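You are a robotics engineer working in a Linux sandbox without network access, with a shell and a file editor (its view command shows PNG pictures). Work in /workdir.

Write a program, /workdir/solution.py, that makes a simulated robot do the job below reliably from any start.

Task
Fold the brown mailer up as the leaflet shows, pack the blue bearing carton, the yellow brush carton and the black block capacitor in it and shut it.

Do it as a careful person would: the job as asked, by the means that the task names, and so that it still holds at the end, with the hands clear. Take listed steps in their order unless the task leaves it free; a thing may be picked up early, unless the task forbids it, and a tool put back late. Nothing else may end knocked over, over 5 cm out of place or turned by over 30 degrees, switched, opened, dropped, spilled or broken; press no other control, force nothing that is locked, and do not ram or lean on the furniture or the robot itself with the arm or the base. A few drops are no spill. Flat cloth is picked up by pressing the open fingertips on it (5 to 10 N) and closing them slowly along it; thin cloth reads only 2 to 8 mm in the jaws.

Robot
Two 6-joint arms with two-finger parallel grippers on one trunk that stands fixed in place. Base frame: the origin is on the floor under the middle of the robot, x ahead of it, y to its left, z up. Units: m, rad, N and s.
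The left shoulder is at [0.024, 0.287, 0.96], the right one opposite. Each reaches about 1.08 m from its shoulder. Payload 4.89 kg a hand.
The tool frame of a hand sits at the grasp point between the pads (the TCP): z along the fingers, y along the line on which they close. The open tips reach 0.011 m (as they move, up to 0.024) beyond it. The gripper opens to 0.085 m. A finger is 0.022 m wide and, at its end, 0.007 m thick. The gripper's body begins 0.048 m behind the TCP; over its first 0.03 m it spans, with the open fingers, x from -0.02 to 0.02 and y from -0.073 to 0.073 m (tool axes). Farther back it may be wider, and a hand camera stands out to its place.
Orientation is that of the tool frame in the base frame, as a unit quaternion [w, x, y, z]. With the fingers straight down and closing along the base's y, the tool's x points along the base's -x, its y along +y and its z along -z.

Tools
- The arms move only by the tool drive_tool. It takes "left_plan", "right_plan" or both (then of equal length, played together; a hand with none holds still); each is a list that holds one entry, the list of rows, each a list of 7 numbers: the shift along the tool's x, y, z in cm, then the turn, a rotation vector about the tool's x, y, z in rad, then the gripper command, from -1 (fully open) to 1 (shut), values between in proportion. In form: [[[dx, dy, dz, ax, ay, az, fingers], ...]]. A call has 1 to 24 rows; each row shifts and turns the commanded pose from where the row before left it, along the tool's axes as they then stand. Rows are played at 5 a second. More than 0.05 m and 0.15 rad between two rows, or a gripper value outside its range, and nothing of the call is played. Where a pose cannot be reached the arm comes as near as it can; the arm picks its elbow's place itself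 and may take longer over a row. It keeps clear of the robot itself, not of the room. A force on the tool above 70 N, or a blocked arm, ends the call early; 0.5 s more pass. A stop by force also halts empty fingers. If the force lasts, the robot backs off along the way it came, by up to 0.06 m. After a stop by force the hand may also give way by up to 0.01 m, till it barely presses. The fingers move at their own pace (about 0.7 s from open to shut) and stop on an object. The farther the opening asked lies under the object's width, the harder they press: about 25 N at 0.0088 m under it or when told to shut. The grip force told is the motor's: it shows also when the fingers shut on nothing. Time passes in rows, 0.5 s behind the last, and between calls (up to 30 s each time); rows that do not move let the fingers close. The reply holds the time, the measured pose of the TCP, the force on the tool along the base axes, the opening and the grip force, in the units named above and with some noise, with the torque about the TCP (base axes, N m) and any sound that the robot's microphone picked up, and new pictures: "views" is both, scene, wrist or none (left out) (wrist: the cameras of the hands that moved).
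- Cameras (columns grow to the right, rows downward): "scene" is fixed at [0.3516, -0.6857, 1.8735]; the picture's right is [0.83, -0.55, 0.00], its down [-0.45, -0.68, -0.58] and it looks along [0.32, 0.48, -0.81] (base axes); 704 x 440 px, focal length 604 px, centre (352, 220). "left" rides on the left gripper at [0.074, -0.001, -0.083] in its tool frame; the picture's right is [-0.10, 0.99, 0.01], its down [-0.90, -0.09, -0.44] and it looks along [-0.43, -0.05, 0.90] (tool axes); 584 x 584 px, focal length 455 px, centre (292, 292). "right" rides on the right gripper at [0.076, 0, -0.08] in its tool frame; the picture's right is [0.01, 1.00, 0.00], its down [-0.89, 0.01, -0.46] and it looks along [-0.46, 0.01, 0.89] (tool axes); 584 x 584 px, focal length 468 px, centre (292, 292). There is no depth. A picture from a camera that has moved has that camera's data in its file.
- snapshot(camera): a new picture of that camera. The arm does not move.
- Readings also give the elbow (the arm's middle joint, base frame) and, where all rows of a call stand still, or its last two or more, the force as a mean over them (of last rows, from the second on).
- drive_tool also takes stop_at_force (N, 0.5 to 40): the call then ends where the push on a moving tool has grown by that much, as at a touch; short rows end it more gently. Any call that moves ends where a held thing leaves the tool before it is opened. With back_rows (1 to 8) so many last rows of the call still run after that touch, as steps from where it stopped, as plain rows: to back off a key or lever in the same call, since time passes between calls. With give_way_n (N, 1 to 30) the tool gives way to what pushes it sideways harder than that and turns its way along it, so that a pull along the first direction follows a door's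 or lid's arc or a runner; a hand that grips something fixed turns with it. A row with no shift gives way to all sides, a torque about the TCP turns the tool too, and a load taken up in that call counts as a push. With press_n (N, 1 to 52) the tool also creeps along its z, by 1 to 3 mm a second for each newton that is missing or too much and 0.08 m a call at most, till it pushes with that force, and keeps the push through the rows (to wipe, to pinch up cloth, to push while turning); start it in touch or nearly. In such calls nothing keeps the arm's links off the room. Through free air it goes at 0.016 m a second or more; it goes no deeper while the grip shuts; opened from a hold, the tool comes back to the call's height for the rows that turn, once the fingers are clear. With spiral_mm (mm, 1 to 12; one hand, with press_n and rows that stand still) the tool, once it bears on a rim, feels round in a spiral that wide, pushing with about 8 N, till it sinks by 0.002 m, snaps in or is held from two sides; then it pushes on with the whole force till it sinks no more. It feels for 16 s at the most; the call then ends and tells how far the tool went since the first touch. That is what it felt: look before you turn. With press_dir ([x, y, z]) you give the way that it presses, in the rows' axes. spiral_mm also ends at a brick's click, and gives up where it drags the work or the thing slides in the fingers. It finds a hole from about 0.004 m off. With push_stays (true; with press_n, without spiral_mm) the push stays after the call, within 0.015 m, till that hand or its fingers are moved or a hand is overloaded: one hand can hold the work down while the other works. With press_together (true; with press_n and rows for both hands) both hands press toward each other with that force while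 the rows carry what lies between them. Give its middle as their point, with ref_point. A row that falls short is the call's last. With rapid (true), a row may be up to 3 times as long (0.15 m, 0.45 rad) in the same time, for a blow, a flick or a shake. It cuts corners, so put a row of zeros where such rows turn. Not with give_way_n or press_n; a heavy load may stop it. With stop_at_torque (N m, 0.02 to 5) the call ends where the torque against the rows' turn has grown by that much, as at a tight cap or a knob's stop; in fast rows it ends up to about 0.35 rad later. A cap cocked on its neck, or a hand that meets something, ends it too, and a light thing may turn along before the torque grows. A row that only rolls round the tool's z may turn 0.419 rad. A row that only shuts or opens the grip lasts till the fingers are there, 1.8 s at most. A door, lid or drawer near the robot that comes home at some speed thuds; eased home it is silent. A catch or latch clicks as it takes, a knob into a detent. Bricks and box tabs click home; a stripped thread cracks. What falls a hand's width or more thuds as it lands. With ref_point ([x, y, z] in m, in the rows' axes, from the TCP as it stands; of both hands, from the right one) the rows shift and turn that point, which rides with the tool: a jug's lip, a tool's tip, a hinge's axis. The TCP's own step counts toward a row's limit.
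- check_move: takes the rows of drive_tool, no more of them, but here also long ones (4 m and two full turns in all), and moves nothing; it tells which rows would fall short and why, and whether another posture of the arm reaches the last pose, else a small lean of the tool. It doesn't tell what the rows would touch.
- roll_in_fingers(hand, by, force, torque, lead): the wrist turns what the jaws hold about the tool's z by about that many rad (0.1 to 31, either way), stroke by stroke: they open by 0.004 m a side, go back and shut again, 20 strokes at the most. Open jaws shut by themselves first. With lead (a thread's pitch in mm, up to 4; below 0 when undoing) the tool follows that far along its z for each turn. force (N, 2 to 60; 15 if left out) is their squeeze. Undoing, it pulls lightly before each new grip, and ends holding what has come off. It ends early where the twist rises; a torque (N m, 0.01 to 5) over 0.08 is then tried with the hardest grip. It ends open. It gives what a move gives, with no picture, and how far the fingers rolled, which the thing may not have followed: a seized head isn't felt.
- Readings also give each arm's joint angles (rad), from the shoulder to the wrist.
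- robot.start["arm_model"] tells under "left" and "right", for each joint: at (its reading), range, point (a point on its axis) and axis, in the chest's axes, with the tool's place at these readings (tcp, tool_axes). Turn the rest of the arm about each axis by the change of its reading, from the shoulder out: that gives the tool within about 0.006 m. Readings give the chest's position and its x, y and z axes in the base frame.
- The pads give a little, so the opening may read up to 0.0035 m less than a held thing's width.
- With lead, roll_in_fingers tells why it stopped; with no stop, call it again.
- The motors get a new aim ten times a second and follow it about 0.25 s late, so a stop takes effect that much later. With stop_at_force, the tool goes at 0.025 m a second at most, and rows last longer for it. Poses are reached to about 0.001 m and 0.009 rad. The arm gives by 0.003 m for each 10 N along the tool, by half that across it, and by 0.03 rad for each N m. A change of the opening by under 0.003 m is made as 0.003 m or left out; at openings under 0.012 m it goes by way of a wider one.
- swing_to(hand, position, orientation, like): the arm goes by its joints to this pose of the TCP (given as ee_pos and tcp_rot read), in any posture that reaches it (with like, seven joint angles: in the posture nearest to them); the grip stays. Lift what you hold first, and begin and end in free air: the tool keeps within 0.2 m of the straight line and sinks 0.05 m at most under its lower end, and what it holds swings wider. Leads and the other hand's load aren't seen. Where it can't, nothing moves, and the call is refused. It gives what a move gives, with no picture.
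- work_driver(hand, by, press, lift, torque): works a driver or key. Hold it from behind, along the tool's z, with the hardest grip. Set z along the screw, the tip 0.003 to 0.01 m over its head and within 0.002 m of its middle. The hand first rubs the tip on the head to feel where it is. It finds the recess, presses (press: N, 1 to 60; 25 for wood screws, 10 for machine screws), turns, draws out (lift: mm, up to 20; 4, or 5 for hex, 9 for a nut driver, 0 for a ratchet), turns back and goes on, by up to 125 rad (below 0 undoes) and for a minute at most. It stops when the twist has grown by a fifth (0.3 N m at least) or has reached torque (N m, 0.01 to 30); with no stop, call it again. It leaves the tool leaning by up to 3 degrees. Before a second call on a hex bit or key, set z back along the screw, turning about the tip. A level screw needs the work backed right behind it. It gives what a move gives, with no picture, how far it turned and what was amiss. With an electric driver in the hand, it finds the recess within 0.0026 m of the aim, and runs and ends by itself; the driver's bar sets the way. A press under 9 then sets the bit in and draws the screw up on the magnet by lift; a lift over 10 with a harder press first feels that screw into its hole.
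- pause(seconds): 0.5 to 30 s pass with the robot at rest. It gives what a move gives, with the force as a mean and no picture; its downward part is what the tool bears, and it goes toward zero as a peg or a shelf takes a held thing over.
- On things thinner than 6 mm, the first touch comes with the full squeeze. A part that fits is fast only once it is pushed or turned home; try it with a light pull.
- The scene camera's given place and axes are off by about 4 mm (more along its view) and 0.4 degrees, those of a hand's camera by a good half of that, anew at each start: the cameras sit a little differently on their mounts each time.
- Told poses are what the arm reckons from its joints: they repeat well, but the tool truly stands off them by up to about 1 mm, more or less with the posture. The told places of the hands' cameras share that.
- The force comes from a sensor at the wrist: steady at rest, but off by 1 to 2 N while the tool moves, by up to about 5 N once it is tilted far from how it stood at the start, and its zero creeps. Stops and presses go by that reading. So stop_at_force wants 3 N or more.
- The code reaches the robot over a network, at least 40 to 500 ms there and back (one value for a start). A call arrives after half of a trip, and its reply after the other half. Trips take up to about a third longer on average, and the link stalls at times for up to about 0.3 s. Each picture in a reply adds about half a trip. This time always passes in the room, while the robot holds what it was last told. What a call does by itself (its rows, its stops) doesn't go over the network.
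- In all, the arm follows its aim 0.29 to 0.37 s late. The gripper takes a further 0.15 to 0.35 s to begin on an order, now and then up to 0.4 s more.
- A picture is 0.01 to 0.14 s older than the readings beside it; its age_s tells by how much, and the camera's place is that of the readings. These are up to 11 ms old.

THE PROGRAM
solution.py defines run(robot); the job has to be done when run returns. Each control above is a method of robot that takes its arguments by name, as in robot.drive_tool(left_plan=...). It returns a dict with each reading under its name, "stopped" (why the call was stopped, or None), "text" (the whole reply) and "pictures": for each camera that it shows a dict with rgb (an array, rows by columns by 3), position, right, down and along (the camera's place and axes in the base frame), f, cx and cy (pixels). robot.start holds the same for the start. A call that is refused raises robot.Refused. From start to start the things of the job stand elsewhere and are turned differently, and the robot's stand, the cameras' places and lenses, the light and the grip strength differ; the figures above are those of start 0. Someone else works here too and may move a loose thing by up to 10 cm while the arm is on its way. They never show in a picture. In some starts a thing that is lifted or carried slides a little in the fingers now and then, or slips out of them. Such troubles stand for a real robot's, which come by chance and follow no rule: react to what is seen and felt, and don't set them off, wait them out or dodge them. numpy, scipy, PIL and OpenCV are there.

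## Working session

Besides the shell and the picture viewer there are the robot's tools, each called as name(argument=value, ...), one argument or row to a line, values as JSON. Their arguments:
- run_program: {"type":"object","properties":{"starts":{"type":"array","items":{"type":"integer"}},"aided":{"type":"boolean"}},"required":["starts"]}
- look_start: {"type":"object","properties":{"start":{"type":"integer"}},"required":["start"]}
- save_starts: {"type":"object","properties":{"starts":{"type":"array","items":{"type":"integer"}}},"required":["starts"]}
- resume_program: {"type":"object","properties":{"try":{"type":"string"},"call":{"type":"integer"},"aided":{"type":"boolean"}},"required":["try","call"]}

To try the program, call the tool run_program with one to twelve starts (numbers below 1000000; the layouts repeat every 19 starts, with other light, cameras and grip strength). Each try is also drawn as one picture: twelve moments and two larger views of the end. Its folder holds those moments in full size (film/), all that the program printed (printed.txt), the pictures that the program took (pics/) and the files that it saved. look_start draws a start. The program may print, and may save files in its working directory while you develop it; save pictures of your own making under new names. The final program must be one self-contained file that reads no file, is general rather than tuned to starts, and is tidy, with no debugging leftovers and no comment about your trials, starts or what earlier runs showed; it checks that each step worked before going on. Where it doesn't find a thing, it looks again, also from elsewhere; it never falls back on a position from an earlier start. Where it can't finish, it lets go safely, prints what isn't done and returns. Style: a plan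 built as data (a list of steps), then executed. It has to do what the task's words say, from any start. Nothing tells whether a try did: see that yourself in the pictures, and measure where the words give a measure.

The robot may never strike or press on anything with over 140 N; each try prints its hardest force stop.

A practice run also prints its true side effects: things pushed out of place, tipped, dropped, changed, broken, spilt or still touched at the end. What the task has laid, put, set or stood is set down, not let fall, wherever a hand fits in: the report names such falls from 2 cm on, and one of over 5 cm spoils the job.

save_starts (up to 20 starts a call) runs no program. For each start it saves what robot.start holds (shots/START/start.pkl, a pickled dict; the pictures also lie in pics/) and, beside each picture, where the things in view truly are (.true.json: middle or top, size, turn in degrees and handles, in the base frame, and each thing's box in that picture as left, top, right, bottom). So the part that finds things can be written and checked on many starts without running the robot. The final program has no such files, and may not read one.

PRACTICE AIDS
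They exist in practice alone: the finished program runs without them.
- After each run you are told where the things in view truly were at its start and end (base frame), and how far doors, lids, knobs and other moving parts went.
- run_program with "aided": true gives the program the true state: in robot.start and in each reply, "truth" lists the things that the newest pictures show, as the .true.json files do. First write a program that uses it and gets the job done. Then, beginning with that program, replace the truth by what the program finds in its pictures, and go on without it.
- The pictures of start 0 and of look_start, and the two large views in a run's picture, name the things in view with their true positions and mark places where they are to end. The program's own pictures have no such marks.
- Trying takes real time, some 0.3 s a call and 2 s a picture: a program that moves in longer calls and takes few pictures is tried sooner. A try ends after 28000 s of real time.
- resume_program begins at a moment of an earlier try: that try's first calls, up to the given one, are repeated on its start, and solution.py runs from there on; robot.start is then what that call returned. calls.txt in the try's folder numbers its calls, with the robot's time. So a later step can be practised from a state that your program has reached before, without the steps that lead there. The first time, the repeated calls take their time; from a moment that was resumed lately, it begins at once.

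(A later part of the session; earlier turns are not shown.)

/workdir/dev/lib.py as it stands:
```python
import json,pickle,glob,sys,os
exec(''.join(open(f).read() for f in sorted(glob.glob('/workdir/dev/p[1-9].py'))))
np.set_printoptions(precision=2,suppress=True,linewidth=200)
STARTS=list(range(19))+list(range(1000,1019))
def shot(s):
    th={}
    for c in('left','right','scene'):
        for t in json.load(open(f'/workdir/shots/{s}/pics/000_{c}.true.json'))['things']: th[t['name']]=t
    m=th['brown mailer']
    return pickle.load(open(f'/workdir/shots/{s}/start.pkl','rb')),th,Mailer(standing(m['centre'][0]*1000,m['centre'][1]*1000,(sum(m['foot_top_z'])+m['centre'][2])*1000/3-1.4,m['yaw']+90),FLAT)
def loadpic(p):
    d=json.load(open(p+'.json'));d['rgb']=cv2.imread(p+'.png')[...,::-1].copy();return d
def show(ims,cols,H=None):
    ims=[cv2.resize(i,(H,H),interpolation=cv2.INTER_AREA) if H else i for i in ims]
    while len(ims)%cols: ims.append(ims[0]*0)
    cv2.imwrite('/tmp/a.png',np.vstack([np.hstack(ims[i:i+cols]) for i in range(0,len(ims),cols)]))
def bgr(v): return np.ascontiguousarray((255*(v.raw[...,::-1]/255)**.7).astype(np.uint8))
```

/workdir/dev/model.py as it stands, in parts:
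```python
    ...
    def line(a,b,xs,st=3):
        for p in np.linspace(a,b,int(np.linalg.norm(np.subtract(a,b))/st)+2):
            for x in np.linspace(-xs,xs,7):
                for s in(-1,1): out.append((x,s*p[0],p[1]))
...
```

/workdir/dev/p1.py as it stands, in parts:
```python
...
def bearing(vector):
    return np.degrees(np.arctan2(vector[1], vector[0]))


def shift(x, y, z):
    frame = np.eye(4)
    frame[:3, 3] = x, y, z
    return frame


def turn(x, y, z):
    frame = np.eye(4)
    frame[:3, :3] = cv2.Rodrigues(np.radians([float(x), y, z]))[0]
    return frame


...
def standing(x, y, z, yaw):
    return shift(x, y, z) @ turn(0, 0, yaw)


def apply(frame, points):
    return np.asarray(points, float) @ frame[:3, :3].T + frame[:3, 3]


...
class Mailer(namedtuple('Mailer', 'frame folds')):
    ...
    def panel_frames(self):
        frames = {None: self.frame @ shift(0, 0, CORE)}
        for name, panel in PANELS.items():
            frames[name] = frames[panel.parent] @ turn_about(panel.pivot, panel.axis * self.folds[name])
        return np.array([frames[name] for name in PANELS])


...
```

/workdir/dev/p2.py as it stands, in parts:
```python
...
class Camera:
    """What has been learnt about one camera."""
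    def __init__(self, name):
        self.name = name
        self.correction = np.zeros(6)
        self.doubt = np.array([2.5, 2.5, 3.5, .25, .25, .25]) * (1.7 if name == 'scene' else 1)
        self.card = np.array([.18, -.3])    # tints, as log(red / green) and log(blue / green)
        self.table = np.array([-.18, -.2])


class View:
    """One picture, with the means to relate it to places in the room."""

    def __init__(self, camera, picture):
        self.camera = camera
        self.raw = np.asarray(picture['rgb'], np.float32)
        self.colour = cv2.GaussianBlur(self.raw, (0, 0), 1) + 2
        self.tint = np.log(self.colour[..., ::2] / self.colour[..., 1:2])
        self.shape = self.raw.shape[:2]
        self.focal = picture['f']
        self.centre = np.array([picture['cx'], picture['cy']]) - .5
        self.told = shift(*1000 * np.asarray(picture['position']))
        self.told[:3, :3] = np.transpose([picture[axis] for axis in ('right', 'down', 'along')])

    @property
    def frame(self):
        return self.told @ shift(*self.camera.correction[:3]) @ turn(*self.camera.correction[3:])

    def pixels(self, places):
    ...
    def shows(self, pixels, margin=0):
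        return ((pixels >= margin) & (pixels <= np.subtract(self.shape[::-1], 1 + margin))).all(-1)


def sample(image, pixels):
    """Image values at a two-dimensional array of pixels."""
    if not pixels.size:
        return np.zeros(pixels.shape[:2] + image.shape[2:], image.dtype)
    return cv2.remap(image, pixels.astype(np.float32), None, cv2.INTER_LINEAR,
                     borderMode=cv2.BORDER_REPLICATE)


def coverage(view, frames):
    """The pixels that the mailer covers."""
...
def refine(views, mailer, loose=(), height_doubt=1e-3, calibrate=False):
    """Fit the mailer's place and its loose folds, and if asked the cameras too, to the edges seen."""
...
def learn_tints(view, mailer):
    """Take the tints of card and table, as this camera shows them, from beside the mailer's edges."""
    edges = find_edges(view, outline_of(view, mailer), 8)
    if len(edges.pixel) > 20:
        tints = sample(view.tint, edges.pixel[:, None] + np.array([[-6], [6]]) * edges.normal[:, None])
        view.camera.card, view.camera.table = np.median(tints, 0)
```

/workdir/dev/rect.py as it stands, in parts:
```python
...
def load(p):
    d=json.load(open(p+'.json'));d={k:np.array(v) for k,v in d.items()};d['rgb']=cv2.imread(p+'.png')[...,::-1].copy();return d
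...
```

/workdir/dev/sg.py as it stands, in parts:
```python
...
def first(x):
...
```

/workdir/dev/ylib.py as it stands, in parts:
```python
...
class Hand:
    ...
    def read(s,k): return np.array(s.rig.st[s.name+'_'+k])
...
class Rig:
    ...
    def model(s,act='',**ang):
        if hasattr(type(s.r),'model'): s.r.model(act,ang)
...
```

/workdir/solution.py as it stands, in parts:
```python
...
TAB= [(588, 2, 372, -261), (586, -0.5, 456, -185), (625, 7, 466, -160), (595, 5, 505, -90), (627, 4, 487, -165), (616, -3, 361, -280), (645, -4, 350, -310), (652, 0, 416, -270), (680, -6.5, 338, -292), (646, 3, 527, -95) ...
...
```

View /tmp/a.png

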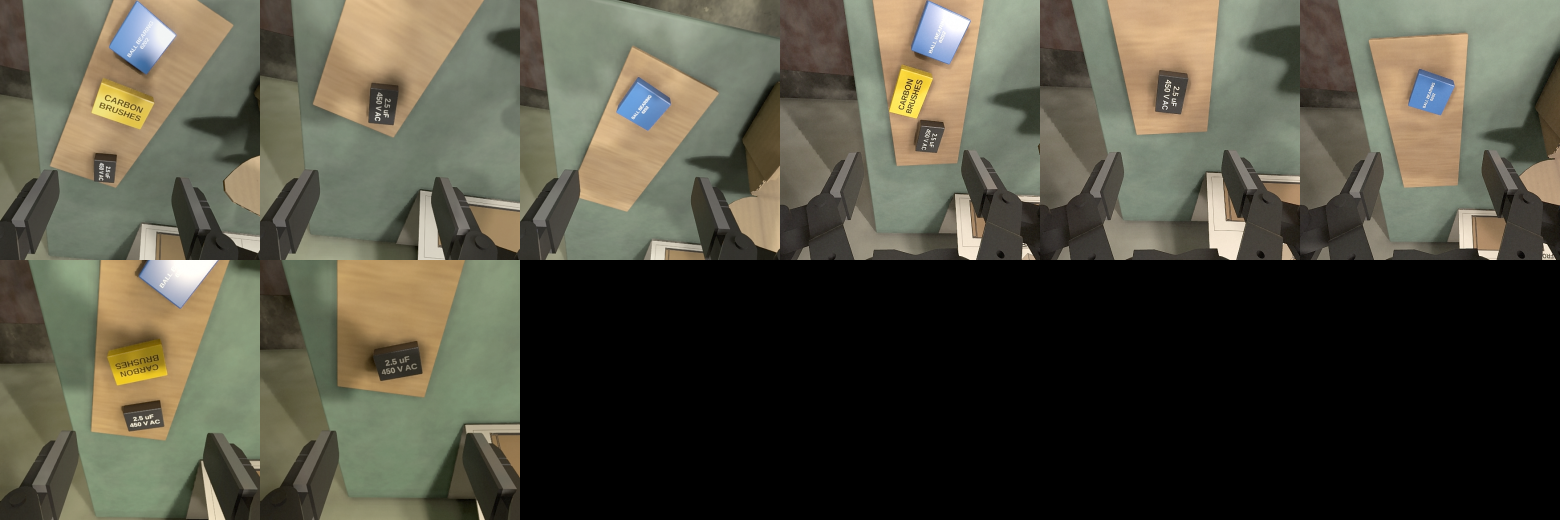

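```bash
cd /workdir && cat > /tmp/t.py <<'E'
exec(open('/workdir/dev/lib.py').read())
ims=[];B=[]
for r in('2','8','13','16'):
    fs=sorted(glob.glob(f'runs/045_start{r}/pics/*right.json'));cam=Camera('right')
    T=np.concatenate([View(cam,loadpic(f[:-5])).tint[:300:4,::4].reshape(-1,2) for f in fs[1:14]]);lo,hi=np.percentile(T[:,0],[8,70])
    cam.table=np.median(T[T[:,0]<lo+.04],0);cam.card=np.median(T[abs(T[:,0]-hi+.03)<.04],0);print(cam.card,cam.table)
    for f in fs:
        d=json.load(open(f))
        if abs(d['along'][0]-.6)<.035 and abs(d['along'][1])<.05 and d['position'][2]>.92 and d['position'][1]<-.15 or (abs(d['along'][0]-.46)<.035 and abs(d['along'][1])<.08 and .915<d['position'][2]<.95 and int(os.path.basename(f)[:3])>200):
            v=View(cam,loadpic(f[:-5]));s=cam.card-cam.table;n=np.array([-s[1],s[0]])/norm(s);c=(v.tint-cam.card)@n
            im=bgr(v);im[c>.08]=(255,0,255);im[c>.14]=(255,0,0);im[c<-.3]=(0,128,255);im[c<-.45]=(0,0,255);ims.append(im)
show(ims[:18],6,250)
E
python3 /tmp/t.py
```

```text
[ 0.08 -0.14] [-0.13 -0.19]
[ 0.05 -0.24] [-0.1  -0.18]
[ 0.15 -0.24] [-0.11 -0.18]
[ 0.24 -0.44] [-0.17 -0.31]
```

View /tmp/a.png

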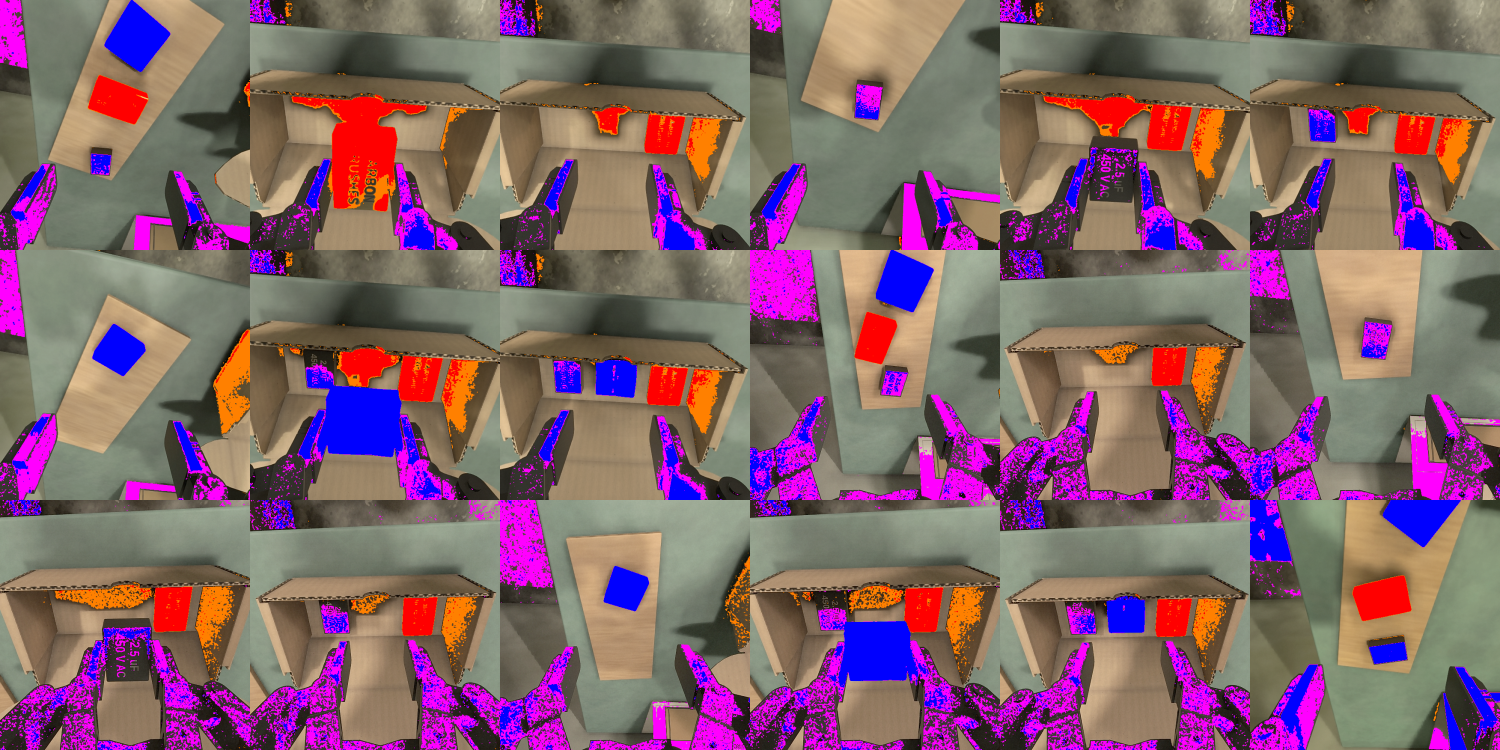

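```bash
cd /workdir
cat > dev/p3.py <<'E'


# ---------------------------------------------------------------- seeing the table and the things

BOARD_HEIGHT = 9.5
THING_HEIGHT = 16

Block = namedtuple('Block', 'frame length width')


def plane(frame, us, vs, z):
    """A grid of places in a frame."""
    return apply(frame, np.stack(np.meshgrid(us, vs, z, indexing='ij'), -1)[:, :, 0])


def tinted(view, places, tint, within=.13):
    pixels = view.pixels(places)
    return (norm(sample(view.tint, pixels) - tint, axis=-1) < within) & view.shows(pixels)


def find_table_edge(views, mailer):
    """A frame on the table's front edge, before the mailer, with u pointing into the table."""
    us, vs = np.arange(-290, 70, 3), np.arange(-450, 330, 8)
    lines = []
    for yaw in np.arange(-20, 20.1, .5):
        frame = standing(*mailer.frame[:3, 3], yaw)
        places = plane(frame, us, vs, 0)
        score = 0
        for view in views:
            top = tinted(view, places, view.camera.table, .1)
            void = ~top & ~tinted(view, places, view.camera.card) & view.shows(view.pixels(places))
            score += (void[:-7] & void[3:-4] & top[4:-3] & top[7:]).sum(1)
        score = np.convolve(score, (1, 1, 1), 'same')
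        lines.append((score.max(), frame @ shift(us[3 + score.argmax()] + 1.5, 0, 0)))
    score, edge = max(lines, key=lambda line: line[0])
    return edge if score > 40 else None


def find_board_edge(views, mailer, edge):
    """How far to the right the table's front part is free, as v in the frame of its edge."""
    vs = np.arange(-120, -480, -3)
    places = plane(edge, np.arange(10, 230, 3), vs, BOARD_HEIGHT)
    wood = np.zeros(places.shape[:2], bool)
    for view in views:
        blank = cv2.dilate(coverage(view, mailer.panel_frames()), np.ones((9, 9)))
        wood |= tinted(view, places, view.camera.card, .18) & (sample(blank, view.pixels(places)) == 0)
    board = cv2.morphologyEx(np.uint8(wood), cv2.MORPH_OPEN, np.ones((5, 5))).sum(0) > 5
    return vs[board.argmax()] if board.any() else None


def colour_mask(view, colour):
    """The pixels that may belong to a thing of this colour."""
    odd = cv2.GaussianBlur(view.tint, (0, 0), 1.5) - view.camera.card
    warm = view.camera.card - view.camera.table
    cool = odd @ (-warm[1], warm[0]) / norm(warm)
    light = view.colour[..., 1] / np.percentile(view.colour[..., 1], 80)
    if colour == 'yellow':
        return (cool < -.35) & (odd[..., 0] < .15) & (light > .4)
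    unprinted = cv2.morphologyEx(light, cv2.MORPH_OPEN, np.ones((9, 9)))
    if colour == 'blue':
        return (cool > .33) | ((cool > .18) & (unprinted > .9) & (odd[..., 0] < -.22))
    return (cool > .03) & (cool < .33) & (abs(odd[..., 0] + .16) < .14) & (unprinted < .65)


def likely_places(view, colour, table):
    """Places on the table with a patch of this colour about as large as a thing, the best first."""
    places = plane(table, np.arange(-30, 500, 2), np.arange(-290, 520, 2), BOARD_HEIGHT + THING_HEIGHT)
    pixels = view.pixels(places)
    patch = sample(np.float32(colour_mask(view, colour) & ~view.hidden), pixels) * view.shows(pixels)
    score = cv2.GaussianBlur(patch, (0, 0), 6) - 1.3 * cv2.GaussianBlur(patch, (0, 0), 18)
    peaks = (score == cv2.dilate(score, np.ones((19, 19)))) & (score > .15)
    return places[peaks][np.argsort(-score[peaks])[:4]]


def fit_sides(view, frame, length, width, play):
    """Look for a block's four sides near the given ones; returns the block and its weakest edge."""
    reaches, strengths = [], []
    for side, (reach, span) in enumerate(((length, width), (width, length)) * 2):
        facing = frame @ turn(0, 0, 90 * side)
        us, vs = reach / 2 + np.arange(-play - 1, play + 1.1, .5), np.linspace(-.35, .35, 15) * span
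        foot_shows = apply(inv(facing), view.frame[:3, 3])[0] > reach / 2
        strength = 0
        for z in (THING_HEIGHT, 0 if foot_shows else THING_HEIGHT):
            strip = np.log(sample(view.colour, view.pixels(plane(facing, us, vs, z))))
            strength += np.sort(norm(strip[4:] - strip[:-4], axis=-1))[:, 2] / 2
        reaches.append(us[2 + strength.argmax()])
        strengths.append(strength.max())
    ahead, left, behind, right = reaches
    block = Block(frame @ shift((ahead - behind) / 2, (left - right) / 2, 0), ahead + behind, left + right)
    return block, np.prod(strengths) ** .25


def fit_block(view, place, floor):
    """The block whose top is seen toward this place and which stands at height floor, or None."""
    eye = view.frame[:3, 3]
    x, y, _ = eye + (place - eye) * (floor + THING_HEIGHT - eye[2]) / (place[2] - eye[2])
    block = Block(shift(x, y, floor), 42, 42)
    for yaws, play in ((np.arange(0, 90, 3), 12), (np.arange(-5, 6), 6), (np.arange(-2, 3), 3)):
        block, strength = max((fit_sides(view, block.frame @ turn(0, 0, yaw), *block[1:], play) for yaw in yaws),
                              key=lambda fit: fit[1])
    if block.length < block.width:
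        block = Block(block.frame @ turn(0, 0, 90), block.width, block.length)
    print(round(strength,2),end=' ')
    return block if strength > .15 and 25 < block.width < 50 and 38 < block.length < 68 else None


def find_thing(view, colour, table):
    """The thing of this colour as a block on the board or on the table, or None."""
    for place in likely_places(view, colour, table):
        block = fit_block(view, place, table[2, 3] + BOARD_HEIGHT)
        if block:
            around = plane(block.frame, *(np.linspace(-.5, .5, 9) * (size + 24) for size in block[1:]), 0)
            on_table = tinted(view, around, view.camera.table).mean() > tinted(view, around, view.camera.card).mean()
            return fit_block(view, place, table[2, 3]) if on_table else block
    return None
E
python3 - <<'E'
s=open('/workdir/dev/p2.py').read()
s=s.replace('''        self.told[:3, :3] = np.transpose([picture[axis] for axis in ('right', 'down', 'along')])
''','''        self.told[:3, :3] = np.transpose([picture[axis] for axis in ('right', 'down', 'along')])
        hidden = np.zeros(self.shape, np.uint8)
        for corners in in_the_way:
            cv2.fillConvexPoly(hidden, cv2.convexHull(np.int32(self.pixels(corners))), 1)
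        self.hidden = hidden > 0
''').replace("def __init__(self, camera, picture):","def __init__(self, camera, picture, in_the_way=()):")
open('/workdir/dev/p2.py','w').write(s)
E
cat > /tmp/t.py <<'E'
exec(open('/workdir/dev/lib.py').read())
sys.path.insert(0,'/workdir/dev');from kin import TAB
for s in STARTS[:19]:
    d,th,m=shot(s);vs=[View(Camera(c),d['pictures'][c]) for c in('scene','left')];m=refine(vs,m,(),1e-3,True)
    for v in vs: learn_tints(v,m)
    e=find_table_edge(vs,m);b=find_board_edge(vs,m,e);T=TAB[s%19];y=bearing(e[:2,0])
    print(s,round(e[0,3]+e[1,3]*np.tan(np.radians(y))-T[0]),round(y-T[1],1),b and round(apply(e,(100,b,0))[1]-T[3]),end=' | ')
ims=[]
for r in(2,8,13,16):
    d,th,m=shot(r);fs=sorted(glob.glob(f'runs/045_start{r}/pics/*right.json'));cam=Camera('right');T=TAB[r];tab=standing(T[0],0,m.frame[2,3],T[1])@shift(0,T[3],0)
    v=View(cam,loadpic(fs[4][:-5]));t=v.tint[v.colour[...,1]>70];cam.table=np.median(t[t[:,0]<np.percentile(t[:,0],20)+.05],0);cam.card=np.median(t[t[:,0]>cam.table[0]+.25],0);print('\n',cam.card,cam.table)
    for f in fs:
        d=json.load(open(f))
        if abs(d['along'][0]-.6)<.035 and abs(d['along'][1])<.05 and d['position'][2]>.92 and d['position'][1]<-.15:
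            v=View(cam,loadpic(f[:-5]));v.hidden[370:,:170]=v.hidden[370:,390:]=1;im=bgr(v)
            for n in('blue bearing carton','yellow brush carton','black block capacitor'):
                b=find_thing(v,n.split()[0],tab)
                if b:
                    t=th.get(n)
                    if t: print(n[:3],(b.frame[:3,3]+(0,0,8)-np.array(t['centre'])*1000).round(),round((bearing(b.frame[:2,0])-t['yaw']+45)%90-45),np.array(b[1:])-np.array(t['size'][:2])*1000,end='; ')
                    cv2.polylines(im,[np.int32(v.pixels(apply(b.frame,np.array([(1,1,1),(1,-1,1),(-1,-1,1),(-1,1,1)])*(b.length/2,b.width/2,16))))],True,(0,0,255),2)
            print();ims.append(im)
show(ims[:12],4,300)
E
python3 /tmp/t.py
```

```text
0 -5 -1.0 -6 | 1 -7 -1.5 141 | 2 -19 -1.5 80 | 3 -1 0.5 130 | 4 2 -0.5 -9 | 5 -2 1.0 33 | 6 9 -0.5 163 | 7 -3 -0.5 27 | 8 -9 0.0 18 | 9 -1 3.5 22 | 10 11 2.0 19 | 11 -10 1.5 12 | Traceback (most recent call last):
  File "/tmp/t.py", line 6, in <module>
    e=find_table_edge(vs,m);b=find_board_edge(vs,m,e);T=TAB[s%19];y=bearing(e[:2,0])
                              ~~~~~~~~~~~~~~~^^^^^^^^
  File "<string>", line 380, in find_board_edge
  File "<string>", line 351, in plane
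  File "<string>", line 57, in apply
TypeError: 'NoneType' object is not subscriptable
```

View /tmp/a.png

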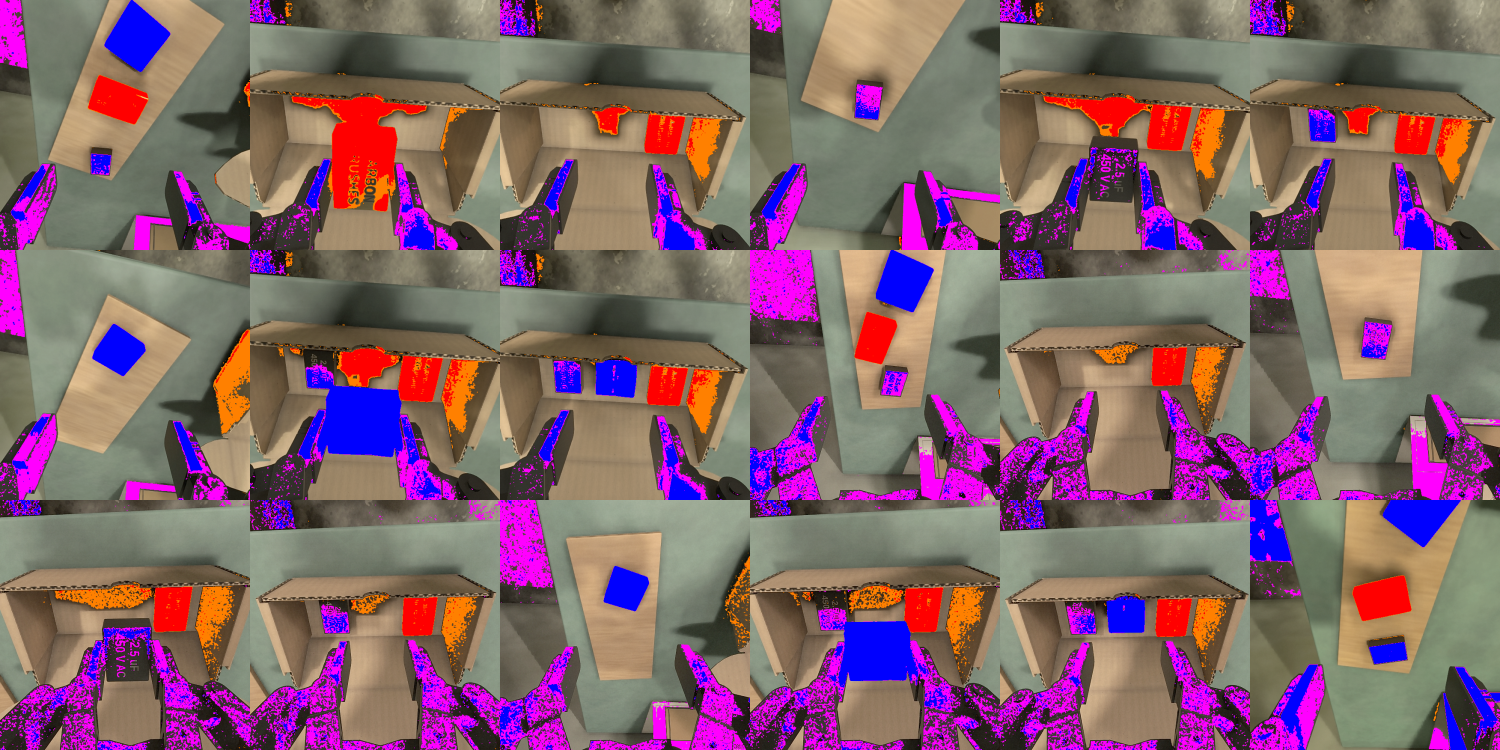

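```bash
cd /workdir && sed -i 's/STARTS\[:19\]/[]/' /tmp/t.py && python3 /tmp/t.py
```

```text
 [nan nan] [ 0.06 -0.14]

 [nan nan] [ 0.03 -0.21]




 [ 0.25 -0.31] [-0.1  -0.19]
1.0 blu [-2. -0.  1.] 0 [-1.5 -2. ]; 0.74 yel [-4. -0.  2.] 0 [-1. -1.]; 1.06 bla [-5. -2.  2.] 0 [-3.5  0.5]; 
0.99 bla [-4. -0.  2.] 0 [-2.5 -1.5]; 
0.8 blu [-4.  0.  1.] 0 [-1. -1.]; 0.04 0.04 0.19 0.18 bla [291.  57.  -8.] 14 [-0.5 -4. ]; 

 [ 0.35 -0.55] [ 0.09 -0.3 ]
0.62 0.94 yel [-2.  5.  1.] 1 [-1.  0.]; 0.14 1.22 bla [-0.  6.  1.] 0 [ 0.5 -2. ]; 
1.16 bla [-2.  5.  1.] 0 [ 0.5 -0.5]; 
numpy/_core/fromnumeric.py:3860: RuntimeWarning: Mean of empty slice.
  return _methods._mean(a, axis=axis, dtype=dtype,
numpy/_core/_methods.py:136: RuntimeWarning: invalid value encountered in divide
  ret = um.true_divide(
```

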